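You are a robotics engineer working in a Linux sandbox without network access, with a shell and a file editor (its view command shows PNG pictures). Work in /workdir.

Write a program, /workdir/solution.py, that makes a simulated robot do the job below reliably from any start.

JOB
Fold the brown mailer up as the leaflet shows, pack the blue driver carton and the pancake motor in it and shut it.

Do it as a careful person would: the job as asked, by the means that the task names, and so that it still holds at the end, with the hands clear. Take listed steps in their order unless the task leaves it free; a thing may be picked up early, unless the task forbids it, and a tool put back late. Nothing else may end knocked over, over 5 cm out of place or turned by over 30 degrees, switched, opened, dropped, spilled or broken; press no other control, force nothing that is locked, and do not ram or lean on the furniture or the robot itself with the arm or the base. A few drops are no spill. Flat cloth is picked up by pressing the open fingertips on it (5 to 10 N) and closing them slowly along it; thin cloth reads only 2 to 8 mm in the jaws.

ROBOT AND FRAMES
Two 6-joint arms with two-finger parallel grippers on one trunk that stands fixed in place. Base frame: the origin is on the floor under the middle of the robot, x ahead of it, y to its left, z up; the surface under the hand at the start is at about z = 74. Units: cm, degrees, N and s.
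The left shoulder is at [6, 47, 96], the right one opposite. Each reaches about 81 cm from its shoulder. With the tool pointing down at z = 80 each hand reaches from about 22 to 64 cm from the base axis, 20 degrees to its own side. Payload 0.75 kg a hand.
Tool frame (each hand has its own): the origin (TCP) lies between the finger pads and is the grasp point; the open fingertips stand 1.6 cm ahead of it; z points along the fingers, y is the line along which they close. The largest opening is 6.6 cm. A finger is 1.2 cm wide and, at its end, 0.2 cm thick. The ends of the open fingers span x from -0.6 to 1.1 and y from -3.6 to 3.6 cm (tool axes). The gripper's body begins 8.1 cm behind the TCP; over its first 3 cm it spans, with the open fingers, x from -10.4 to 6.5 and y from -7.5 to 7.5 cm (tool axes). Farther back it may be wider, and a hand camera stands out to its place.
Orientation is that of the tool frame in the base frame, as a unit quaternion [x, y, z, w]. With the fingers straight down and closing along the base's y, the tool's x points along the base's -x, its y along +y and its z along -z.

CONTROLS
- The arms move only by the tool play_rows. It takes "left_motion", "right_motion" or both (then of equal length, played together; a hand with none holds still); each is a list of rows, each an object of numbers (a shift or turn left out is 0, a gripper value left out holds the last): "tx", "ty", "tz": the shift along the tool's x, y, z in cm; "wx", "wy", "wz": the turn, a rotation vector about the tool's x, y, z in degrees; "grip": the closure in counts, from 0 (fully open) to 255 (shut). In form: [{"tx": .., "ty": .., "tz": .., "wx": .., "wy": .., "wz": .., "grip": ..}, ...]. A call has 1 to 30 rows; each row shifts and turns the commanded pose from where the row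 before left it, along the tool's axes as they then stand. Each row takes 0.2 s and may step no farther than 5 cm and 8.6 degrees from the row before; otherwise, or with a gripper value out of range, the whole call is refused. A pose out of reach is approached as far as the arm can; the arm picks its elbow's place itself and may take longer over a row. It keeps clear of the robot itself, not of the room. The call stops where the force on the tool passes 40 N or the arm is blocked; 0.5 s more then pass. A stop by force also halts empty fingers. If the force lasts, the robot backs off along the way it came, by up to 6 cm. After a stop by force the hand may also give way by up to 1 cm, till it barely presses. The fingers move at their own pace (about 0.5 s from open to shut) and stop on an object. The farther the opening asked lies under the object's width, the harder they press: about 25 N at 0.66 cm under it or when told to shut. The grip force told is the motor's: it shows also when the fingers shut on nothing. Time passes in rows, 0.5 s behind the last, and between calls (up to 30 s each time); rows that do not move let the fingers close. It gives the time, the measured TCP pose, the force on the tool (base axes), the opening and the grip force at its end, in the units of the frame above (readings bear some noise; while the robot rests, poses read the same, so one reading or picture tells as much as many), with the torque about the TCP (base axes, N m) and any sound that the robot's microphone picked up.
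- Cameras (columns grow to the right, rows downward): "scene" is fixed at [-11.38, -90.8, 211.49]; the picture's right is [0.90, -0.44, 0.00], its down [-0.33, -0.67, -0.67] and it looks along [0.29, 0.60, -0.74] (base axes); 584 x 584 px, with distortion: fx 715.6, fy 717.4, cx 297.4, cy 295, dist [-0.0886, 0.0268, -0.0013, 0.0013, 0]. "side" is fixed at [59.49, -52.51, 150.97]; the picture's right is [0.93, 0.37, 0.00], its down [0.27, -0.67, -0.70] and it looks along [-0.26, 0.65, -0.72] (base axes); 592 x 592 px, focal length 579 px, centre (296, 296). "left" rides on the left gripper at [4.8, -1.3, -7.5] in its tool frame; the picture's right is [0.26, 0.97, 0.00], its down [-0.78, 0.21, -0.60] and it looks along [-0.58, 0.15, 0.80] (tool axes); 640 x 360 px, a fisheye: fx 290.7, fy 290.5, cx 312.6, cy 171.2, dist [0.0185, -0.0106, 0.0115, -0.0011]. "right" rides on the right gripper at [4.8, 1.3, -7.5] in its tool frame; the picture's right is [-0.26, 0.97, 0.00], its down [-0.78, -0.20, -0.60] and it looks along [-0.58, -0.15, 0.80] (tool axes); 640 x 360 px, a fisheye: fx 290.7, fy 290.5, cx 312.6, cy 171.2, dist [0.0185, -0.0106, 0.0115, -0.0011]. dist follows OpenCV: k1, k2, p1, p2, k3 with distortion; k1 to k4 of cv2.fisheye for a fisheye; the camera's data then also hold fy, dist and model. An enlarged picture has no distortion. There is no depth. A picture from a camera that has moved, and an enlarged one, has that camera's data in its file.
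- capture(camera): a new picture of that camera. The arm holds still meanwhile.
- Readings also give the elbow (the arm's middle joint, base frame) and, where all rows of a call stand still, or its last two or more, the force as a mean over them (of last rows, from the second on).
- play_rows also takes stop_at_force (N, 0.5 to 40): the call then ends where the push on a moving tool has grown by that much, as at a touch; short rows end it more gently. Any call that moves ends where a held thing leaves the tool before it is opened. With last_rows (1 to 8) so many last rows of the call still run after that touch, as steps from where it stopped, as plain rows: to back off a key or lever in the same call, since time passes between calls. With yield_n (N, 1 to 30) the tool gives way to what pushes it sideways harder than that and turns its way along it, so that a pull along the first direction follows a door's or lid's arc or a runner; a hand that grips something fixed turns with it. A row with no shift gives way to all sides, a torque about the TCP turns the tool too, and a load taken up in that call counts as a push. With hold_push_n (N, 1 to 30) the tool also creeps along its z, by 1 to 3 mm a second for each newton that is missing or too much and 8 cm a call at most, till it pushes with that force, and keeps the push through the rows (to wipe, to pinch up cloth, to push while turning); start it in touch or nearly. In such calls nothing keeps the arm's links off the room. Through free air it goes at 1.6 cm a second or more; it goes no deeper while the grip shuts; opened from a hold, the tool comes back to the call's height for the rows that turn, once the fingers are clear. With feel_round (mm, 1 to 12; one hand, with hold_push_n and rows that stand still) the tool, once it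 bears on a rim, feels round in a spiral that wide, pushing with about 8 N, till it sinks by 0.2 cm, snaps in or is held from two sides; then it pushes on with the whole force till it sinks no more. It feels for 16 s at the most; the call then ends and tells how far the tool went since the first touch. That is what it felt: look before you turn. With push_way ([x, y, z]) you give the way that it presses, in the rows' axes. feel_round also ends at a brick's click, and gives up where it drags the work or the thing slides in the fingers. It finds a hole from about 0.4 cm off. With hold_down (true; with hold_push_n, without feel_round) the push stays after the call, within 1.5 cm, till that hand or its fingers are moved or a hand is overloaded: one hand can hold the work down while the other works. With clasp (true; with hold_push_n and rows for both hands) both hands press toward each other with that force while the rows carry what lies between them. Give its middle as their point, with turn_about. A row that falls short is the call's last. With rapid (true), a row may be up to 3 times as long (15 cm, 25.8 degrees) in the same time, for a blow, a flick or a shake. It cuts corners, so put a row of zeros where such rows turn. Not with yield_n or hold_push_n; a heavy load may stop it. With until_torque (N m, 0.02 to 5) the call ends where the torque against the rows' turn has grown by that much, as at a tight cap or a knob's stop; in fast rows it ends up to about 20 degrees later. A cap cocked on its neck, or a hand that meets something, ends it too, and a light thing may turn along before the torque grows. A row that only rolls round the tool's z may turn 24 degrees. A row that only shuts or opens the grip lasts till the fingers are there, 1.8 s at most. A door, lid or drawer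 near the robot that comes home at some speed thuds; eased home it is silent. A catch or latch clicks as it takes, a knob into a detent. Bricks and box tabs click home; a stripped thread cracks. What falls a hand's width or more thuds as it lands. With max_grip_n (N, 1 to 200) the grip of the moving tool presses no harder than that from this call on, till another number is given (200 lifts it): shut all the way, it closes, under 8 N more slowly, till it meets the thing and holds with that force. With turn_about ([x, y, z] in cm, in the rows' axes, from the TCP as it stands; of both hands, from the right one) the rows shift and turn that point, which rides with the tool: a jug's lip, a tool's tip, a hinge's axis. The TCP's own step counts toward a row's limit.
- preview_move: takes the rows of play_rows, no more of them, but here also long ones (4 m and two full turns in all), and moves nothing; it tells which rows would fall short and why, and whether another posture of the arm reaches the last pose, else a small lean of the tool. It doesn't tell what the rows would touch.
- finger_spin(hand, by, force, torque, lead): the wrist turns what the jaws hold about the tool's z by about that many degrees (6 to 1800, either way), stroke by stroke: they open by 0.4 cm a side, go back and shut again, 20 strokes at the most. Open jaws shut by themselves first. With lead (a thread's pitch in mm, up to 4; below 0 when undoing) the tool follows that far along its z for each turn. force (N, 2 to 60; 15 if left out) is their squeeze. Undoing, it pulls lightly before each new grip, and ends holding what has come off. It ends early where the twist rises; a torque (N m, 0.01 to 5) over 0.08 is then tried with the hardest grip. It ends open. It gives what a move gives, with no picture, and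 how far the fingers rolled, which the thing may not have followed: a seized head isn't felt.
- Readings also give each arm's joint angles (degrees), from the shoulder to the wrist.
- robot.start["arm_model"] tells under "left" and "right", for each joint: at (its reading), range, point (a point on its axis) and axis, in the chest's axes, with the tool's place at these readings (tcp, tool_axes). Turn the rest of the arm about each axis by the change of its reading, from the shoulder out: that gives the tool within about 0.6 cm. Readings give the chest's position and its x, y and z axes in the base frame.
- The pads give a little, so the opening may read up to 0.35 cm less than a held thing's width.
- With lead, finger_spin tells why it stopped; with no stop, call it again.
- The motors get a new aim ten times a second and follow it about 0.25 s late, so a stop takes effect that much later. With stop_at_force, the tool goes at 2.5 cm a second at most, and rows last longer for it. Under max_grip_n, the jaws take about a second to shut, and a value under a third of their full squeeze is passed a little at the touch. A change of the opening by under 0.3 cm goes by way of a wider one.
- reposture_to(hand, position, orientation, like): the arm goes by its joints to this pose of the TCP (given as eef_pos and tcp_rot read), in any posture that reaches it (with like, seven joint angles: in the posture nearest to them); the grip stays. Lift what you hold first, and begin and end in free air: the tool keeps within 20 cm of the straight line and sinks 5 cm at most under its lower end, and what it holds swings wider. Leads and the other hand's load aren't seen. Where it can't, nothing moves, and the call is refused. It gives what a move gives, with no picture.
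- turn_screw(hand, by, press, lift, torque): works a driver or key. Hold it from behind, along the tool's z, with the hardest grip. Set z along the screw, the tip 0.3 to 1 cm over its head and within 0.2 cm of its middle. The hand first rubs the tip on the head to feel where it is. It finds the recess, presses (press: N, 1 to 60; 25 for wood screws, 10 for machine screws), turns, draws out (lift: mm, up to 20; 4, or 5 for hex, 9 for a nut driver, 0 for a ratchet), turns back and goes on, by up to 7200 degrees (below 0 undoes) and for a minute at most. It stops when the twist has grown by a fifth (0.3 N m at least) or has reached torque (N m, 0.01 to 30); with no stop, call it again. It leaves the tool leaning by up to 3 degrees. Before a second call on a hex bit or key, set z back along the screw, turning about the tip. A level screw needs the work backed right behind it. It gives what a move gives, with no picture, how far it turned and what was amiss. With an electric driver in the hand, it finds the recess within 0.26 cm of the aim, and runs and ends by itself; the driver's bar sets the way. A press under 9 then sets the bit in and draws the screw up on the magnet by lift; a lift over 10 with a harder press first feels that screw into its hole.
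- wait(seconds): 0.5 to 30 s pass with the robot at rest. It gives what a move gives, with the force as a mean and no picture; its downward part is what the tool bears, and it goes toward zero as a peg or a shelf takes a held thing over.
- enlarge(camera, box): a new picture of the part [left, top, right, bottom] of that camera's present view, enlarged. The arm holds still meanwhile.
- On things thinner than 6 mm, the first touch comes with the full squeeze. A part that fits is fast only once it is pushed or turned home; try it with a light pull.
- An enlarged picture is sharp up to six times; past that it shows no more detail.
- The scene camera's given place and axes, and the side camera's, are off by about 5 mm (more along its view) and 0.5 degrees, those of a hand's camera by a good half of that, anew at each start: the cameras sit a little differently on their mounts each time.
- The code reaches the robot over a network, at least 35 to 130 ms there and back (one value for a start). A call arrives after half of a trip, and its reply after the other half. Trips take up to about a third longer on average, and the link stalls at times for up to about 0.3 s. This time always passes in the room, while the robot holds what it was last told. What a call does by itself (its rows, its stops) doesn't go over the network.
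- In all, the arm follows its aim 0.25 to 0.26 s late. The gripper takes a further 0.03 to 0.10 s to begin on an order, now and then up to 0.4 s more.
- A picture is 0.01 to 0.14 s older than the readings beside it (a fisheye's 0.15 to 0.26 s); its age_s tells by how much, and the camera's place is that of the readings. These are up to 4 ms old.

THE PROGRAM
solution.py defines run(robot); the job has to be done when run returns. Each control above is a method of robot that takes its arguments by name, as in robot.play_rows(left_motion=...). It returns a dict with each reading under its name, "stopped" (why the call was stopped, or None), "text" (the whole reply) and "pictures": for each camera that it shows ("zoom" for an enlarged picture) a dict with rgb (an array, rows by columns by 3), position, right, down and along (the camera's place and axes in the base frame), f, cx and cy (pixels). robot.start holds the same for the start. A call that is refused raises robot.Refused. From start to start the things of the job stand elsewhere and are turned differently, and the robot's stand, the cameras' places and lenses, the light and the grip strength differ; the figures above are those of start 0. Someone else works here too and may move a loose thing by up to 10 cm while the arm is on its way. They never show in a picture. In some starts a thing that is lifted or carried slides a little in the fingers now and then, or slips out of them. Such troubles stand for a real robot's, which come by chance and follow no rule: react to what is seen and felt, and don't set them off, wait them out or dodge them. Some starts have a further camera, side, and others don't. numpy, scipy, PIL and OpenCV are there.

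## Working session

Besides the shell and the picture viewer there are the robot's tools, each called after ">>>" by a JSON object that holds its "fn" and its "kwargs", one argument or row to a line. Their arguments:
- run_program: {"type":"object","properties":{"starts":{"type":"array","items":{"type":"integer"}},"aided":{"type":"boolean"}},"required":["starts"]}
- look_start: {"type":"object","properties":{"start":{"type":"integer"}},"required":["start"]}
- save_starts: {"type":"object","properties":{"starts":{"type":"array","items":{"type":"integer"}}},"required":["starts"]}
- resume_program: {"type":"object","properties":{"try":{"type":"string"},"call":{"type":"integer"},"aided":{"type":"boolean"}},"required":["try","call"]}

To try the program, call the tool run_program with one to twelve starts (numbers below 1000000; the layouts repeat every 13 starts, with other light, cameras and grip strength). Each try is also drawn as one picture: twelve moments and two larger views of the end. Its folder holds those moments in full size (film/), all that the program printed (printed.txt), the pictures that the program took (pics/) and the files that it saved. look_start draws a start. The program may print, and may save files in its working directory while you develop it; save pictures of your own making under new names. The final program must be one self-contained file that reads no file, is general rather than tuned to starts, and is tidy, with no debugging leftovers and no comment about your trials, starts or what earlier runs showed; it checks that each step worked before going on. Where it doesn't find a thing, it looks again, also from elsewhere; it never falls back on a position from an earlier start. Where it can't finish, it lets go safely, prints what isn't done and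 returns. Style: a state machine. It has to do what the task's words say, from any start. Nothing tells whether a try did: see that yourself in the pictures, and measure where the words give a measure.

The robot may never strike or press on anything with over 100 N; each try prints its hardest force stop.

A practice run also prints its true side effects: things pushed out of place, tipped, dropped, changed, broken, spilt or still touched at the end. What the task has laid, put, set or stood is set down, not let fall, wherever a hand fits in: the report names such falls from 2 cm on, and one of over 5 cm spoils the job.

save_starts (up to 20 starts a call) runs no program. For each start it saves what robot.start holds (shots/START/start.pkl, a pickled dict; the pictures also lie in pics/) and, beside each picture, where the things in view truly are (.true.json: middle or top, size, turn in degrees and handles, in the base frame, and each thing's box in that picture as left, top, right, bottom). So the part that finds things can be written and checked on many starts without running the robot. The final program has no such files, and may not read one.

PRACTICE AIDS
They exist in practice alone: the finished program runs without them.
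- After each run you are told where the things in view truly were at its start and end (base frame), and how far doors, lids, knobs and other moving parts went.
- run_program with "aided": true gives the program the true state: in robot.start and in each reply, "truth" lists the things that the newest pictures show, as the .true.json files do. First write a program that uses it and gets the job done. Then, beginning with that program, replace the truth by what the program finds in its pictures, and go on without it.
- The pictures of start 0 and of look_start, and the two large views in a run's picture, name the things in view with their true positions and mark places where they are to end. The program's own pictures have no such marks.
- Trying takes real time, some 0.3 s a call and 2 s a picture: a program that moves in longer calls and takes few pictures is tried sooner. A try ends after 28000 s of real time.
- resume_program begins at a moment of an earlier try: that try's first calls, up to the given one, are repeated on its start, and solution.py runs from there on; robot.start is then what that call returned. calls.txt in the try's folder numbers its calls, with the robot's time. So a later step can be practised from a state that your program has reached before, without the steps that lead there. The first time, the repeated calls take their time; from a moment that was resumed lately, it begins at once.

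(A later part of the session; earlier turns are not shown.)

```bash
cd /workdir && cat src/20_mailer.py src/30_sight.py
```

```text
# ---------------------------------------------------------------- the mailer
# Its own axes: u runs from the front wall to the lid, v to the left, z up from the table.

CARD = 0.3
Panel = namedtuple("Panel", "parent pivot axis outline")


def cut_blank():
    panels = {}

    def add(name, parent, pivot, axis, outline):
        panels[name] = Panel(parent, vec(*pivot, 0), vec(*axis, 0), np.array(outline, float))

    def both_halves(half):
        return half + [(u, -v) for u, v in half[::-1] if v]

    add("floor", None, (0, 0), (0, 0), both_halves([(-5.9, 9.83), (5.9, 9.83)]))
    add("front", "floor", (-5.9, 0), (0, 1), both_halves([(-5.9, 9.48), (-12.19, 9.48), (-12.19, 1.05), (-11.45, 0.74), (-11.14, 0)]))
    add("back", "floor", (5.9, 0), (0, -1), both_halves([(5.9, 9.48), (12.23, 9.48)]))
    add("lid", "back", (12.23, 0), (0, -1), both_halves([(12.23, 8.72), (23.65, 8.72)]))
    add("tuck", "lid", (23.65, 0), (0, -1), both_halves([(23.65, 8.27), (27.4, 8.27), (28.4, 8.0), (29.1, 7.3), (29.38, 6.3)]))
    ear = [(6.23, 9.48), (12.03, 9.48), (11.82, 12.55), (10.4, 15.08), (6.65, 15.08), (6.23, 14.62)]
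    inner = [(5.68, 16.82), (5.35, 23.0), (4.28, 23.0), (4.1, 23.33), (2.2, 23.33), (2.03, 23.0)]
    wing = [(12.48, 8.72), (23.07, 8.72), (21.15, 14.15), (17.35, 14.15), (15.4, 12.9), (13.8, 11.5), (12.8, 10.05)]
    for side, m in SIGN.items():
        for name, parent, v, outline in (
                ("front ear", "front", 9.48, [(-u, v) for u, v in ear]),
                ("back ear", "back", 9.48, ear),
                ("outer", "floor", 9.83, [(-6.05, 9.83), (6.05, 9.83), (6.05, 16.14), (-6.05, 16.14)]),
                ("top", side + " outer", 16.14, [(-5.68, 16.14), (5.68, 16.14), (5.68, 16.82), (-5.68, 16.82)]),
                ("inner", side + " top", 16.82, inner + [(-u, v) for u, v in inner[::-1]]),
                ("wing", "lid", 8.72, wing)):
            add(side + " " + name, parent, (0, m * v), (m, 0), [(u, m * w) for u, w in outline])
    return panels


PANELS = cut_blank()
HINGES = list(PANELS)[1:]


class Mailer:
    """The mailer's place on the table and the angles of its creases (0 is flat)."""

    def __init__(self, x, y, yaw, angles=None):
        self.place = vec(x, y, yaw)
        self.angles = {**dict.fromkeys(HINGES, 0.0), **(angles or {})}

    def copy(self, **angles):
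        return Mailer(*self.place, {**self.angles, **angles})

    @property
    def axes(self):
        return rz(self.place[2])

    def point(self, u, v, z):
        return vec(*self.place[:2], TABLE) + self.axes @ vec(u, v, z)

    def frames(self):
        """For each panel the turn and shift that take it from the flat blank to where it is."""
        frames = {"floor": (self.axes, self.point(0, 0, CARD / 2))}
        for name in HINGES:
            panel = PANELS[name]
            R, t = frames[panel.parent]
            Q = turn(panel.axis * self.angles[name])
            frames[name] = R @ Q, t + R @ (panel.pivot - Q @ panel.pivot)
        return frames

    def spot(self, name, u, v, z=0, **angles):
        """Where, in the mailer's axes, the point u, v, z of a flat panel has got to, or would with other angles."""
        R, t = Mailer(0, 0, 0, {**self.angles, **{key.replace("_", " "): a for key, a in angles.items()}}).frames()[name]
        return R @ vec(u, v, z) + t - TABLE * UP


# ---------------------------------------------------------------- seeing the mailer

def ramp(x, zero, one):
    return np.clip((x - zero) / (one - zero), 0, 1)


def grid(*ranges):
    return np.stack(np.meshgrid(*ranges, indexing="ij"), -1).reshape(-1, len(ranges))


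def dot(a, b):
    return (a * b).sum(-1)


def units(v):
    return v / (np.linalg.norm(v, axis=-1, keepdims=True) + 1e-9)


class View:
    """A picture, its camera, and maps that tell card from table and from what is neither, such as the robot."""

    def __init__(self, shot):
        self.shot = shot
        self.told = vec(*shot["position"]), np.column_stack([shot["right"], shot["down"], shot["along"]])
        self.eye, self.axes = self.told
        self.rgb = cv2.GaussianBlur(shot["rgb"].astype(np.float32), (0, 0), 0.8)
        red, blue = self.rgb[..., 0], self.rgb[..., 2]
        warmth = (red - blue) / (red + blue + 20)
        spots = self.project(grid(np.arange(20, 62.0), np.arange(-42, 50.0), [TABLE]))
        level = self.read(blue, spots)
        self.white = max(40, np.percentile(level[level > 0], 90)) if (level > 0).sum() > 20 else 255
        self.warmth = warmth - (np.median(self.read(warmth, spots)[level >= self.white]) if (level >= self.white).any() else 0)
        self.card = ramp(self.warmth, 0.065, 0.115) * ramp(red / self.white, 0.12, 0.2)
        self.table = (1 - ramp(self.warmth, 0.05, 0.1)) * ramp(blue / self.white, 0.35, 0.5)
        self.tone = blue / self.white

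    def project(self, points):
        shot = self.shot
        x, y, z = np.moveaxis((points - self.eye) @ self.axes, -1, 0)
        if shot.get("model") == "fisheye":
            r = np.hypot(x, y) + 1e-9
            angle = np.minimum(np.arctan2(r, z), 1.4)
            scale = angle * np.polyval([*shot["dist"][::-1], 1], angle ** 2) / r
            x, y = x * scale, y * scale
        else:
            x, y = x / np.maximum(z, 0.01), y / np.maximum(z, 0.01)
            if "dist" in shot:
                k1, k2, p1, p2, k3 = shot["dist"]
                r2 = np.minimum(x * x + y * y, 1.5)
                g = np.polyval([k3, k2, k1, 1], r2)
                x, y = x * g + 2 * p1 * x * y + p2 * (r2 + 2 * x * x), y * g + p1 * (r2 + 2 * y * y) + 2 * p2 * x * y
        return np.stack([shot["f"] * x + shot["cx"], shot.get("fy", shot["f"]) * y + shot["cy"]], -1)

    @staticmethod
    def read(image, pixels):
        """The image's values at these pixels; 0 outside it."""
        flat = np.clip(pixels, -9, 9999).astype(np.float32).reshape(-1, 2)
        rows = np.resize(flat, (len(flat) // 1000 + 1, 1000, 2))
        return cv2.remap(image, rows, None, cv2.INTER_LINEAR).ravel()[:len(flat)].reshape(pixels.shape[:-1])


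class Cut:
    """The flat blank as a raster of panel numbers, with points along its edges and over its faces."""

    def __init__(self):
        self.raster = np.full((500, 500), -1, np.int16)
        for k, panel in enumerate(PANELS.values()):
            cv2.fillPoly(self.raster, [np.round((panel.outline[:, ::-1] * 10 + (249.5, 149.5)) * 16).astype(np.int32)], k, shift=4)
        names = list(PANELS)
        self.parent = np.array([names.index(panel.parent or "floor") for panel in PANELS.values()])
        self.moves = np.eye(len(names), dtype=bool)
        for k in range(1, len(names)):
            self.moves[:, k] |= self.moves[:, self.parent[k]]
        rows = []
        for k, panel in enumerate(PANELS.values()):
            corners = np.c_[panel.outline, np.zeros(len(panel.outline))]
            sense = np.sign(np.cross(corners, np.roll(corners, -1, 0))[:, 2].sum())
            for a, b in zip(corners, np.roll(corners, -1, 0)):
                count = int(np.linalg.norm(b - a) / 0.9)
                for share in (np.arange(count) + 0.5) / max(1, count):
                    point, out = a + share * (b - a), sense * np.cross(unit(b - a), UP)
                    beside = self.panel_at(point + 0.14 * out)
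                    crease = k > 0 and beside == self.parent[k] and abs(out @ panel.axis) < 0.1
                    if crease or beside < 0 or self.parent[beside] != k:
                        rows.append((k, crease, *point, *out))
        rows = np.array(rows, float)
        self.owner, self.crease, self.point, self.out = rows[:, 0].astype(int), rows[:, 1] > 0, rows[:, 2:5], rows[:, 5:8]
        face = grid(np.arange(-11.6, 29, 1.3), np.arange(-22.1, 23, 1.3), [0])
        self.face = face[np.all([self.panel_at(face + (du, dv, 0)) >= 0 for du, dv in grid((-0.4, 0.4), (-0.4, 0.4))], 0)]
        self.face_owner = self.panel_at(self.face)

    def panel_at(self, points):
        return self.raster[np.clip(points[..., 0] * 10 + 150, 0, 499).astype(int), np.clip(points[..., 1] * 10 + 250, 0, 499).astype(int)]


CUT = Cut()
Edges = namedtuple("Edges", "owner point along across free dark")


class Shape:
    """The mailer in one state, ready to be compared with pictures."""

    def __init__(self, box):
        self.R, self.t = map(np.array, zip(*box.frames().values()))
        R, k = self.R[CUT.owner], CUT.owner
        self.point = np.einsum("nij,nj->ni", R, CUT.point) + self.t[k]
        self.out, self.normal, self.parent_normal = np.einsum("nij,nj->ni", R, CUT.out), R[:, :, 2], self.R[CUT.parent[k], :, 2]
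        self.along = np.cross(self.normal, self.out)
        self.keep = ~CUT.crease | (dot(self.normal, self.parent_normal) < cos(30))
        self.face = np.einsum("nij,nj->ni", self.R[CUT.face_owner], CUT.face) + self.t[CUT.face_owner]

    def hits(self, eye, points):
        """For each panel and each line of sight, how many cm before the point it goes through the panel; NaN if it doesn't."""
        start, rays = np.einsum("kji,kj->ki", self.R, eye - self.t)[:, None], (points - eye) @ self.R
        share = -start[..., 2] / (rays[..., 2] + 1e-9)
        hit = (CUT.panel_at(start + share[..., None] * rays) == np.arange(len(self.R))[:, None]) & (share > 0)
        return np.where(hit, (1 - share) * np.linalg.norm(points - eye, axis=1), np.nan)

    def edges(self, eye):
        """The edges that an eye sees. free: against the table. dark: the cut face shows."""
        k, crease = CUT.owner[self.keep], CUT.crease[self.keep]
        point, along, out, normal, other = (a[self.keep] for a in (self.point, self.along, self.out, self.normal, self.parent_normal))
        ray = units(point - eye)
        across = units(np.cross(ray, along))
        across *= np.sign(dot(across, out) + 1e-9)[:, None]
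        beyond, here = np.split(self.hits(eye, np.vstack([point + 0.3 * across, point])), 2, axis=1)
        rows = np.arange(len(k))
        here[k, rows] = beyond[k, rows] = np.nan
        fold = crease & ~np.isnan(beyond[CUT.parent[k], rows])
        here[CUT.parent[k[crease]], rows[crease]] = beyond[CUT.parent[k[crease]], rows[crease]] = np.nan
        seen = ~((beyond > 0.1) | (here > 0.1)).any(0) & (np.abs(dot(ray, along)) < 0.95)
        corner = -np.sign(dot(normal, ray))[:, None] * (normal + other) / np.maximum(0.6, 1 + dot(normal, other))[:, None]
        swell = np.where(fold, dot(corner, across), np.where(crease, 1, np.abs(dot(normal, across))))
        free, dark = ~fold & np.isnan(beyond).all(0), ~crease & (dot(out, ray) < -0.35)
        return Edges(*(a[seen] for a in (k, point + CARD / 2 * swell[:, None] * across, along, across, free, dark)))


def match(view, edges, reach):
    """How far off each edge the picture shows one (cm), how clearly (0 to 1), whether it could show, and the cm per pixel."""
    at, across, along = (view.project(edges.point + 0.1 * way) for way in (0, edges.across, edges.along))
    across, along = 10 * (across - at), 10 * (along - at)
    pixel = 1 / np.maximum(1, np.linalg.norm(across, axis=1))
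    step = np.maximum(0.7 * np.median(pixel), reach / 14) if len(pixel) else 1
    count, probe = int(reach / step) + 1, int(np.ceil(0.5 / step))
    offsets = step * np.arange(-count - probe, count + probe + 1)
    line = at[:, None] + offsets[:, None] * across[:, None]
    tone = sum(view.read(view.tone, line + share * along[:, None]) for share in (-0.22, 0, 0.22)) / 3
    card, table = view.read(view.card, line), view.read(view.table, line)

    def shifted(values, by):
        return values[:, probe + by:len(offsets) - probe + by]

    rise = shifted(tone, 1) - shifted(tone, -1)
    within = np.maximum(shifted(card, -probe), shifted(card, -(probe + 1) // 2))
    contrast = np.where((edges.free | edges.dark)[:, None], rise, np.abs(rise)) / (shifted(tone, 1) + shifted(tone, -1) + 0.2)
    valid = within * np.where(edges.free[:, None], np.maximum(shifted(table, probe), 0.4 * shifted(card, probe)), shifted(card, probe))
    offsets = offsets[probe:-probe]
    clear = np.maximum(0, contrast) * valid
    clear *= np.pad((clear[:, 1:-1] >= clear[:, :-2]) & (clear[:, 1:-1] >= clear[:, 2:]), ((0, 0), (1, 1)))
    clear = np.tanh(clear / 0.07) * np.exp(-(offsets / reach) ** 2)
    best, rows = np.clip(clear.argmax(1), 1, len(offsets) - 2), np.arange(len(at))
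    a, b, c = (np.abs(rise[rows, best + i]) for i in (-1, 0, 1))
    offset = offsets[best] + step * np.clip((a - c) / np.minimum(2 * (a - 2 * b + c), -1e-6), -1, 1)
    known = np.minimum(*(np.minimum(1, card + table)[:, count + probe + i] for i in (-probe, probe)))
    return offset, clear[rows, best], known, pixel


def moved_by(hinges):
    """Which panels these creases move."""
    return CUT.moves[[1 + HINGES.index(name) for name in hinges]].any(0)


def agreement(views, box, unsure=(), reach=0.45):
    """How many edge points the pictures bear out, how many they could, and how many points of card lie on bare table."""
    shape, sure, total = Shape(box), ~moved_by(unsure), np.zeros(3)
    for view in views:
        edges = shape.edges(view.eye)
        _, clear, known, _ = match(view, edges, reach)
        weight = np.where(edges.free, 1.5, 1) * sure[edges.owner]
        total += clear @ weight, np.maximum(clear, known) @ weight, view.read(view.table, view.project(shape.face[sure[CUT.face_owner]])).sum()
    return total


def merit(views, box, unsure=()):
    return agreement(views, box, unsure) @ (1.2, -0.4, -1)


def locate(views, box, span, swivel, unsure=()):
    """Slide and turn the mailer over the table till its outline fits, from coarse to fine."""
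    box, sure = box.copy(), ~moved_by(unsure)
    while span > 0.5:
        count = int(np.clip(span / 1.5, 4, 8))
        step = span / count
        trials = grid(*[np.linspace(-span, span, 2 * count + 1)] * 2, np.linspace(-swivel, swivel, 2 * int(np.ceil(swivel / step / 3)) + 1))
        turns, centre, shape = Rotation.from_euler("z", trials[:, 2], degrees=True).as_matrix(), box.point(0, 0, 0), Shape(box)
        votes = -0.05 * np.abs(trials / (step, step, 3 * step)).sum(1)
        for view in views:
            edges = shape.edges(view.eye)
            point, across = (a[edges.free & sure[edges.owner]][::1 + (step > 1)] for a in (edges.point, edges.across))
            sides = np.vstack([point - max(step, 0.4) * across, point + max(step, 0.4) * across]) - centre
            pixels = view.project(sides @ turns.transpose(0, 2, 1) + (centre + trials * (1, 1, 0))[:, None])
            inside, outside = np.split(view.read(view.card - view.table, pixels), 2, axis=1)
            votes += (inside - outside).sum(1)
        box.place += trials[votes.argmax()]
        span, swivel = 1.5 * step, min(swivel, 6 * step)
    return box


def scan(views, box, name, limits, unsure=()):
    """The angle of one crease that fits best."""
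    panel = PANELS[name]
    lever = np.linalg.norm(np.cross(panel.axis, CUT.point[moved_by([name])[CUT.owner]] - panel.pivot), axis=1).max()
    angles = np.r_[box.angles[name], np.arange(*limits, np.degrees(0.5 / max(lever, 5)))]
    return max(angles, key=lambda a: merit(views, box.copy(**{name: a}), unsure) - abs(a - box.angles[name]) / 12)


def track(views, box, loose, span=2.5, swivel=7):
    """The mailer's state in these pictures. loose: the creases that may have moved far, with their limits."""
    names = [name for name in HINGES if name in loose]
    guess = locate(views, box, span, swivel, names)
    box = max(box, guess, key=lambda state: merit(views, state, names)).copy()
    for i, name in enumerate(names):
        box.angles[name] = scan(views, box, name, loose[name], [later for later in names[i + 1:] if moved_by([name])[1 + HINGES.index(later)]])
    box = refine(views, box, {name: 3 if name in loose else 1 for name in HINGES})
    for name in names:
        box.angles[name] = scan(views, box, name, np.clip(box.angles[name] + vec(-12, 12), *loose[name]))
    return refine(views, box, {name: 3 if name in loose else 0.5 for name in HINGES})


def settle(equations, doubt, reaches):
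    """Robust least squares on edge offsets. equations(x, reach) gives slopes, offsets, their spreads and weights."""
    x = np.zeros(len(doubt))
    for reach in reaches:
        slopes, offset, spread, clear = equations(x, reach)
        spread, step = np.hypot(spread, reach / 6), np.zeros(len(x))
        for _ in range(4):
            weight = clear * (clear > 0.25) / spread ** 2 / (1 + ((offset - slopes @ step) / spread) ** 2 / 2)
            information = slopes.T @ (slopes * weight[:, None]) + np.diag(doubt ** -2.0)
            step = np.linalg.solve(information, slopes.T @ (weight * offset) - x / doubt ** 2)
        x = x + step
    return x, np.linalg.inv(information)


def refine(views, box, doubt):
    """Fit the mailer's place and creases to the edges. doubt: degrees for each crease."""
    def state(x):
        return Mailer(*box.place + x[:3], {name: box.angles[name] + d for name, d in zip(HINGES, x[3:])})

    def equations(x, reach):
        shape, parts = Shape(state(x)), []
        axes = np.array([R @ panel.axis for R, panel in zip(shape.R, PANELS.values())])
        pivots = np.array([R @ panel.pivot for R, panel in zip(shape.R, PANELS.values())]) + shape.t
        axes[0] = UP
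        for i, view in enumerate(views):
            edges = shape.edges(view.eye)
            offset, clear, _, pixel = match(view, edges, reach)
            turning = np.radians(dot(np.cross(axes[:, None], edges.point - pivots[:, None]), edges.across)) * CUT.moves[:, edges.owner]
            slip = np.zeros((len(offset), 2 * len(views)))
            slip[:, 2 * i:2 * i + 2] = edges.across @ view.axes[:, :2]
            parts.append((np.c_[edges.across[:, :2], turning.T, slip], offset - slip @ x[3 + len(HINGES):],
                          np.hypot(0.04, 0.5 * pixel) * np.where(edges.free, 1, 2), clear))
        return map(np.concatenate, zip(*parts))

    x, _ = settle(equations, np.r_[0.5, 0.5, 2, [doubt[name] for name in HINGES], np.full(2 * len(views), 0.015)], (0.8, 0.6, 0.45, 0.35))
    return state(x)


def aim(view, box, doubt=vec(1.5, 1.5, 1.5, 4, 4, 4)):
    """Correct a camera's pose by the flat blank, which lies at box. Gives the covariance of that pose."""
    seen = locate([view], box, 7, 9)
    Q = rz(box.place[2] - seen.place[2])
    to_blank = view.eye - box.point(0, 0, 0)
    moved = box.point(0, 0, 0) + Q @ (view.eye - seen.point(0, 0, 0))
    swing = np.degrees(np.cross(unit(moved - box.point(0, 0, 0)), unit(to_blank)))
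    eye, axes, shape = view.eye, turn(swing) @ Q @ view.axes, Shape(box)

    def equations(x, reach):
        view.eye, view.axes = eye + x[:3], turn(x[3:]) @ axes
        edges = shape.edges(view.eye)
        offset, clear, _, pixel = match(view, edges, reach)
        slopes = -np.c_[edges.across, np.radians(np.cross(edges.point - view.eye, edges.across))]
        return slopes, offset, np.hypot(0.03, 0.5 * pixel), clear * edges.free

    x, covariance = settle(equations, doubt, (2, 1.5, 1, 0.7, 0.5, 0.35, 0.35))
    view.eye, view.axes = eye + x[:3], turn(x[3:]) @ axes
    return covariance


# ---------------------------------------------------------------- seeing the things to pack

Thing = namedtuple("Thing", "name hand length width")
MOTOR, CARTON = Thing("pancake motor", "right", 4.8, 4.8), Thing("driver carton", "left", 7.2, 4.6)
THICK = 1.8


def find(view, thing):
    """The thing's place and turn if the picture shows all of it lying flat, else None."""
    red, green = view.rgb[..., 0], view.rgb[..., 1]
    if thing is CARTON:
        mark = body = ramp(-view.warmth, 0.2, 0.3)
    else:
        mark = ramp((red - green) / (red + green + 20), 0.12, 0.18)
        body = np.maximum(mark, (1 - view.card) * ramp(view.tone, 0.36, 0.26))
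    step, corner = 0.125, vec(18, -48)
    pixels = view.project(grid(np.arange(corner[0], 64, step), np.arange(corner[1], 66, step), [TABLE + THICK / 2]).reshape(368, -1, 3))
    body, mark = (view.read(body, pixels) > 0.5).astype(np.uint8), view.read(mark, pixels)
    body = cv2.morphologyEx(body, cv2.MORPH_CLOSE, cv2.getStructuringElement(cv2.MORPH_ELLIPSE, (9, 9)))
    for hole in cv2.findContours(body, cv2.RETR_LIST, cv2.CHAIN_APPROX_SIMPLE)[0]:
        if cv2.contourArea(hole) * step ** 2 < 20:
            cv2.drawContours(body, [hole], -1, 1, -1)
    body = cv2.morphologyEx(body, cv2.MORPH_OPEN, cv2.getStructuringElement(cv2.MORPH_ELLIPSE, (7, 7) if thing is MOTOR else (3, 3)))
    found = []
    for contour in cv2.findContours(body, cv2.RETR_LIST, cv2.CHAIN_APPROX_SIMPLE)[0]:
        rectangle = cv2.minAreaRect(contour)
        column, row = rectangle[0]
        at = corner + step * vec(row, column)
        smear = THICK * np.linalg.norm(at - view.eye[:2]) / (view.eye[2] - TABLE)
        excess = step * np.sort(rectangle[1]) - (thing.width, thing.length)
        colour = mark[max(0, int(row) - 14):int(row) + 15, max(0, int(column) - 14):int(column) + 15].mean()
        if -0.5 < excess.min() and excess.max() < 0.6 + smear and colour > 0.01 and body[int(row), int(column)] \
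                and cv2.contourArea(contour) * step ** 2 > 0.65 * thing.width * thing.length:
            corners = cv2.boxPoints(rectangle)
            dy, dx = max(corners[1] - corners[0], corners[2] - corners[1], key=np.linalg.norm)
            found.append((colour, *at, 0 if thing is MOTOR else wrap(2 * np.degrees(np.arctan2(dy, dx))) / 2))
    return vec(*max(found)[1:]) if found else None
```

```bash
cd /workdir && cat src/35_eyes.py src/45_plan.py
```

```text
# ---------------------------------------------------------------- hands and eyes
# Poses are written for the left hand in the mailer's axes and mirrored for the right one.

WIDE = 6.6
TIP = vec(0.4, 0, FINGER_END)
EYE, SIGHT = vec(4.8, -1.3, -7.5), unit((-0.36, 0.09, 0.93))
WORK_PLACE = vec(34.8, 8, 24)
SQUARE_PLACE = vec(35, 0, 0)
WALLS = ("front", "back")
SIDE = {"outer": (0, 100), "top": (0, 100), "inner": (0, 135)}


def tilt(out=0, back=0, spin=0):
    """Fingers down, the hand spun about them and then leaning to its own side and toward the robot."""
    return turn((-out, -back, 0)) @ rz(spin) @ DOWN


def pad(gap):
    """The end of one finger's pad; the sign of gap picks the finger."""
    return TIP + vec(0, gap / 2, 0)


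def closure(gap):
    return 255 * (1 - gap / WIDE)


def other(hand):
    return HANDS[hand == "left"]


Sighting = namedtuple("Sighting", "hand q mount view")


def camera_pose(sighting, cal):
    """Where a hand's camera really was."""
    p, R = true_pose(sighting.hand, sighting.q, cal)
    return p + R @ (sighting.mount[0] + cal[6:9]), R @ turn(cal[9:12]) @ sighting.mount[1]


def fit_arms(sightings, blank, cal):
    """Both arms' calibrations and the blank's place from pictures of the flat blank, and how far each picture disagrees."""
    doubt = np.r_[np.tile(np.repeat((3, 3, 0.3, 0.3, 0.1, 0.3, 0.4), 3), 2), 3, 3, 3]
    play = np.diag(np.repeat((0.025, 0.05), 3) ** 2)
    whiten = [np.linalg.cholesky(np.linalg.inv(2 * aim(s.view, blank) + play)).T for s in sightings]
    centre, x = blank.point(0, 0, 0), np.r_[cal["left"], cal["right"], 0, 0, 0]

    def miss(s, x):
        (eye, axes), Q = camera_pose(s, x[:21]), rz(x[23])
        return np.r_[eye - centre - vec(*x[21:23], 0) - Q @ (s.view.eye - centre), turn_of(axes @ (Q @ s.view.axes).T)]

    for softness in (60, 30, 15, 8, 5, 4):
        information, pull, misses = np.diag(doubt ** -2.0), -x / doubt ** 2, []
        for s, W in zip(sightings, whiten):
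            own = np.r_[21 * HANDS.index(s.hand) + np.arange(21), 42:45]
            now = W @ miss(s, x[own])
            slopes = np.array([W @ miss(s, x[own] + step) - now for step in 0.01 * np.eye(24)]).T / 0.01
            weight = 1 / (1 + now @ now / softness ** 2)
            information[np.ix_(own, own)] += weight * slopes.T @ slopes
            pull[own] -= weight * slopes.T @ now
            misses.append(np.linalg.norm(now))
        x = x + np.linalg.solve(information, pull)
    return dict(left=x[:21], right=x[21:42]), Mailer(*blank.place + x[42:]), np.array(misses)


class Eyes(Rig):
    """The robot with what it knows of the mailer."""

    def __init__(self, robot):
        super().__init__(robot)
        self.box = Mailer(35, 8, 0)
        self.scene = None
        self.scene_fix = np.zeros(3), np.eye(3)
        self.holder = None

    def way(self, hand, point, attitude, tip=TIP, grip=None, push=(0, 0, 0), off=0):
        """The pose that puts the tool's point tip there, or off cm short of it."""
        M = np.diag([1, SIGN[hand], 1])
        R = self.box.axes @ M @ attitude @ M
        return Way(self.box.point(*M @ point) - R @ M @ tip - off * R[:, 2], R, grip, self.box.axes @ M @ push)

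    def where(self, hand, tip=TIP):
        """Where the tool's point tip is, in the terms of way."""
        M = np.diag([1, SIGN[hand], 1])
        p, R = self.arms[hand].pose
        return M @ self.box.axes.T @ (p + R @ M @ tip - self.box.point(0, 0, 0))

    def go(self, hand, path, speed=3.0, **options):
        self.move({hand: path}, speed, **options)

    def travel(self, paths, **options):
        """A long move through the air."""
        self.move(paths, 4, free=True, swing=True, **options)

    def sighting(self, hand):
        view, arm = View(self.call("capture", camera=hand)["pictures"][hand]), self.arms[hand]
        p, R = arm.tcp
        sighting = Sighting(hand, arm.q, (R.T @ (view.eye - p), R.T @ view.axes), view)
        view.eye, view.axes = camera_pose(sighting, arm.cal)
        return sighting

    def overview(self, centre, size):
        """The scene camera's enlarged picture of what lies within size of centre."""
        height, width = self.scene.rgb.shape[:2]
        half = min(size * self.scene.shot["f"] / np.linalg.norm(centre - self.scene.eye), width / 2 - 1, height / 2 - 1)
        x, y = np.clip(self.scene.project(centre), half, (width - 1 - half, height - 1 - half))
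        view = View(self.call("enlarge", camera="scene", box=[int(x - half), int(y - half), int(x + half), int(y + half)])["pictures"]["zoom"])
        view.eye, view.axes = view.eye + self.scene_fix[0], self.scene_fix[1] @ view.axes
        return view

    def facing(self, hand, target, distance, attitude):
        """The pose in which the hand's camera has the target in free view."""
        return self.way(hand, target, attitude, EYE + distance * SIGHT, OPEN)

    def learn_arms(self):
        """Find the blank, and learn from pictures of it where the hands and the cameras really are."""
        self.box, self.scene = Mailer(34, 6, 0), View(self.call("capture", camera="scene")["pictures"]["scene"])
        sightings = []
        for u, v, distance, *lean in ((0, 2, 42, 10, 10, -90), (0, 11, 26, 56, -10, -75), (0, 15, 25, 52, 5, 0), (0, 19, 25, 22, 8, 85),
                                      (10, 14, 27, 10, 26, 20), (5, 13, 27, 25, -20, -30), (8, 9, 24, 25, 15, -60), (4, 4, 36, 10, 8, -90)):
            self.travel({hand: self.facing(hand, vec(u, v, 0), distance, tilt(*lean)) for hand in HANDS}, rest=1)
            sightings += [self.sighting(hand) for hand in HANDS]
        overview = self.overview(self.box.point(6, 2, 0), 36)
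        blank = locate([overview] + [s.view for s in sightings[:2] + sightings[-2:]], self.box, 18, 60)
        cal = {hand: arm.cal for hand, arm in self.arms.items()}
        for part in (sightings[:2] + sightings[-4:], sightings):
            for s in part:
                s.view.eye, s.view.axes = camera_pose(s, cal[s.hand])
            cal, blank, misses = fit_arms(part, blank, cal)
        print("cal", blank.place, misses, "\n", cal["left"], "\n", cal["right"])  #D
        if max(np.sum(misses[0::2] > 5), np.sum(misses[1::2] > 5)) > 2 or not self.fits([s.view for s in sightings[-2:]], blank):
            raise Trouble("the pictures of the blank don't agree")
        for hand, arm in self.arms.items():
            arm.cal = cal[hand]
        self.box = blank
        aim(overview, blank, np.repeat((0.6, 0.7), 3))
        self.scene_fix = overview.eye - overview.told[0], overview.axes @ overview.told[1].T

    @staticmethod
    def fits(views, box):
        borne_out, possible, astray = agreement(views, box)
        return borne_out > max(40, 0.55 * possible) and astray < 0.12 * possible

    def lookout(self, hand, shift=0):
        target = vec(2, 4, 8) if self.box.angles["back"] > 50 else vec(5, 5, 0)
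        return self.facing(hand, target, 38 + shift / 3, tilt(8 + shift, 12 - shift, -90))

    def look(self, loose=None):
        """Raise the free hands and see where the mailer is now. loose: the creases that may have moved, with their limits."""
        loose = loose or {}
        for shift in (0, 14):
            self.travel({hand: self.lookout(hand, shift) for hand in HANDS if hand != self.holder}, rest=1)
            views = [self.overview(self.box.point(4, 0, 6), 27 + shift)] + [self.sighting(hand).view for hand in HANDS]
            box = self.track(views, self.box, loose)  #D
            #R box = track(views, self.box, loose)
            if not self.fits(views, box):
                print("poor fit", agreement(views, box))  #D
                box = max(box, track(views, self.box, {**self.unlocked(), **loose}, 12, 35), key=lambda state: merit(views, state))
            if self.fits(views, box):
                self.box = box
                return
        raise Trouble("the mailer isn't seen clearly")

    def unlocked(self):
        """The creases that can still move by themselves or by a knock, with their limits."""
        angles = self.box.angles
        loose = {"front": (0, 110), "back": (0, 110), "lid": (-10, 95), "tuck": (-20, 115), "left wing": (-20, 130), "right wing": (-20, 130)}
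        for side in HANDS:
            if angles[side + " outer"] > 80:
                loose.update(front=(70, 95), back=(70, 95))
            else:
                loose.update({f"{side} {name}": limits for name, limits in SIDE.items()})
                loose.update({f"{side} {wall} ear": (-45, 135) for wall in WALLS})
        return loose

    def downward(self, hand, at, distance):
        """Look at a place on the table from above."""
        R, M = DOWN @ ry(6), np.diag([1, SIGN[hand], 1])
        self.travel({hand: Way(vec(*at[:2], TABLE + 1) - R @ M @ (EYE + distance * SIGHT), R, OPEN)}, rest=1)
        return self.sighting(hand).view

    def search(self, thing):
        """Look over the table till the thing is seen."""
        side = SIGN[thing.hand]
        place = find(self.overview(vec(38, 5 + 28 * side, TABLE), 32), thing)
        for at in ((38, 5 + 31 * side), (48, 5 + 36 * side), (32, 5 + 22 * side), (46, 5 + 10 * side), (32, 5 + 42 * side)):
            if place is None:
                place = find(self.downward(thing.hand, at, 44), thing)
        if place is None:
            place = find(self.overview(vec(38, 5, TABLE), 60), thing)
        if place is None:
            raise Trouble(f"the {thing.name} isn't to be seen")
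        return place


# ---------------------------------------------------------------- the state machine

PARKING = {MOTOR: vec(47, -34), CARTON: vec(42, 47)}


def in_the_way(thing, place):
    return np.linalg.norm(place[:2] - PARKING[thing]) > 5 and (thing is MOTOR or place[1] < 42)


class Job(Hands):
    """Each state checks its goal against what was last seen. If it is met, the next state follows; if not, it acts, looks and is entered again."""

    def __init__(self, robot):
        super().__init__(robot)
        self.places = {}
        self.clicked = set()
        self.side = "right"
        self.tries = Counter()

    def attempt(self, what, most=4):
        self.tries[what] += 1
        print(f"--- {what} {self.tries[what]}")  #D
        if self.tries[what] > most:
            raise GiveUp(what)

    def angle(self, name):
        return self.box.angles[name]

    def off(self, place, cm, degrees):
        return np.linalg.norm(self.box.place[:2] - place[:2]) > cm or abs(self.box.place[2] - place[2]) > degrees

    def calibrate(self):
        self.attempt("finding the mailer", 3)
        self.learn_arms()
        return self.clear_table

    def clear_table(self):
        for thing in (MOTOR, CARTON):
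            if thing not in self.places:
                self.places[thing] = self.search(thing)
            if in_the_way(thing, self.places[thing]):
                self.attempt(f"moving the {thing.name} aside", 6)
                self.pick(thing, self.places.pop(thing))
                self.put_aside(thing, PARKING[thing])
                return self.clear_table
        self.look()
        return self.place_blank

    def place_blank(self):
        if not self.off(WORK_PLACE, 1.0, 2.5):
            return self.front_wall
        self.attempt("placing the blank", 8)
        self.drag(WORK_PLACE)
        self.look()
        return self.place_blank

    def start_back(self, least):
        """Bring the back wall a step nearer to this angle. Tells whether there was anything to do."""
        if self.angle("back") >= least:
            return False
        if self.holder:
            self.lift([self.holder], 6)
        if self.box.spot("tuck", 25.4, 8)[2] < 1.1:
            self.attempt("creasing the back wall", 7)
            self.crease_back()
        else:
            self.attempt("deepening the back wall's crease")
            self.deepen_back()
        self.look({"back": (0, 40), "lid": (-5, 25)})
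        return True

    def front_wall(self):
        if self.angle("front") > 72:
            return self.back_wall
        if self.off(WORK_PLACE, 2, 5):
            return self.place_blank
        if self.angle("front") > 20 or not self.start_back(10):
            self.attempt("raising the front wall", 5)
            self.raise_front()
            self.look({"front": (0, 110), "back": (0, 30), "left front ear": (-45, 20), "right front ear": (-45, 20)})
        return self.front_wall

    def back_wall(self):
        if self.angle("back") > 79 and self.tries["setting the back wall"]:
            return self.square_up
        if self.off(WORK_PLACE, 3.5, 9):
            if self.holder:
                self.lift([self.holder], 6)
            return self.place_blank
        if self.start_back(4):
            pass
        elif self.angle("back") < 60:
            self.attempt("raising the back wall")
            self.raise_back()
            self.look({"front": (50, 110), "back": (0, 100), "lid": (-5, 20)})
        else:
            self.attempt("setting the back wall")
            self.overbend_back()
            self.look({"front": (50, 110), "back": (50, 105), "lid": (-5, 20), **{f"{side} {wall} ear": (-45, 20) for side in HANDS for wall in WALLS}})
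        return self.back_wall

    def square_up(self):
        if not self.off(SQUARE_PLACE, 1.0, 2.5):
            return self.ears
        self.attempt("turning the mailer square", 6)
        self.drag(SQUARE_PLACE)
        self.look({"front": (50, 110), "back": (65, 100)})
        return self.square_up

    def steady(self, hand):
        """See to it that this hand pins the floor. Tells whether it had to go there."""
        if self.holder == hand:
            return False
        if self.holder:
            self.leave()
        self.enter(hand)
        self.look({"front": (50, 110), "back": (60, 100)})
        return True

    def ears(self):
        for hand in HANDS:
            open_ears = [wall for wall in WALLS if self.angle(f"{hand} {wall} ear") < 72]
            if open_ears:
                if not self.steady(other(hand)):
                    self.attempt(f"folding the {hand} ears")
                    for wall in open_ears:
                        self.fold_ear(hand, wall)
                    self.look({"front": (50, 110), "back": (60, 100), **{f"{hand} {wall} ear": (-45, 135) for wall in WALLS}})
                return self.ears
        return self.side_walls

    def side_walls(self):
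        for hand in ("right", "left"):
            outer, top, inner = (self.angle(f"{hand} {name}") for name in SIDE)
            flap = {f"{hand} {name}": limits for name, limits in SIDE.items()}
            if outer > 83 and top + inner > 160 and (hand in self.clicked or self.tries[f"seating the {hand} wall"]):
                continue
            leaning = [wall for wall in WALLS if self.angle(wall) < 83.5 and self.tries[f"squaring the {wall} wall for the {hand} one"] < 2]
            self.heard = ""
            if outer > 83 and top + inner > 160:
                self.attempt(f"seating the {hand} wall")
                self.travel({hand: self.claw(hand, 22, 11, 58, 0)})
                self.seat_side(hand)
                self.look(flap)
            elif self.steady(other(hand)):
                pass
            elif outer + top + inner < 15:
                self.attempt(f"creasing the {hand} flap", 6)
                self.crease_side(hand)
                self.look({hand + " inner": (0, 60)})
            elif leaning:
                for wall in leaning:
                    self.attempt(f"squaring the {wall} wall for the {hand} one")
                    self.square(hand, wall)
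                self.look({"front": (50, 110), "back": (60, 100)})
            else:
                self.attempt(f"rolling the {hand} wall")
                self.roll_side(hand)
                self.look({"front": (60, 100), "back": (70, 100), **flap})
            if "click" in self.heard:
                self.clicked.add(hand)
            return self.side_walls
        return self.pack

    def packed(self, thing):
        place = self.places.get(thing)
        return place is not None and np.all(np.abs((self.box.axes.T @ (vec(*place[:2], TABLE) - self.box.point(0, 0, 0)))[:2]) < (5.9, 9))

    def pack(self):
        for thing in (MOTOR, CARTON):
            if thing not in self.places:
                self.places[thing] = self.inspect(thing)
            if not self.packed(thing):
                self.attempt(f"packing the {thing.name}", 6)
                self.pick(thing, self.places.pop(thing))
                self.put_in(thing)
                return self.pack
        self.look({"back": (75, 95)})
        return self.wings

    def inspect(self, thing):
        """Look for the thing in the mailer, and then on the table."""
        hand = thing.hand
        for lean in (tilt(-8, 10, -90), tilt(-18, 20, -90)):
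            self.travel({other(hand): self.facing(other(hand), vec(0, 16, 8), 36, tilt(8, 12, -90))})
            self.travel({hand: self.facing(hand, vec(0, 2, 1), 32, lean)}, rest=1)
            place = find(self.sighting(hand).view, thing)
            self.dump_last(thing, place)  #D
            self.travel({hand: self.lookout(hand)})
            if place is not None:
                return place
        return self.search(thing)

    def wings(self):
        least = min(self.angle(hand + " wing") for hand in HANDS)
        if least > 85:
            return self.shut
        if least < 38:
            self.attempt("turning the wings in")
            self.turn_wings()
        else:
            self.attempt("setting the wings")
            self.pinch_wings()
        self.look({"back": (75, 95), "lid": (-10, 35), "left wing": (-20, 130), "right wing": (-20, 130)})
        return self.wings

    def shut(self):
        if self.angle("lid") > 86.5 and self.tries["pressing the lid home"]:
            return None
        if self.angle("lid") > 66:
            self.attempt("pressing the lid home")
            self.press_lid()
        elif self.angle("tuck") < 38:
            self.attempt("creasing the tuck")
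            self.crease_tuck()
        else:
            self.attempt("tucking the lid in", 5)
            self.tuck_in()
        self.look({"front": (75, 95), "back": (75, 95), "lid": (-10, 95), "tuck": (-20, 115)})
        return self.shut

    def recover(self):
        """After a stop: get the hands clear and see how things stand."""
        self.attempt("getting over mishaps", 12)
        self.back_off()
        if self.tries["placing the blank"]:
            self.look(self.unlocked())

    def work(self):
        state, shaken = self.calibrate, False
        while state:
            try:
                if shaken:
                    self.recover()
                    shaken = False
                self.checkpoint(state)  #D
                state = state()
            except (Trouble, self.robot.Refused) as trouble:
                print(f"{state.__name__}: {trouble}")
                shaken = True


def run(robot):
    job = Job(robot)
    try:
        job.work()
        print("The mailer is folded, packed and shut.")
    except GiveUp as reason:
        print(f"Not done: gave up {reason}.")
```

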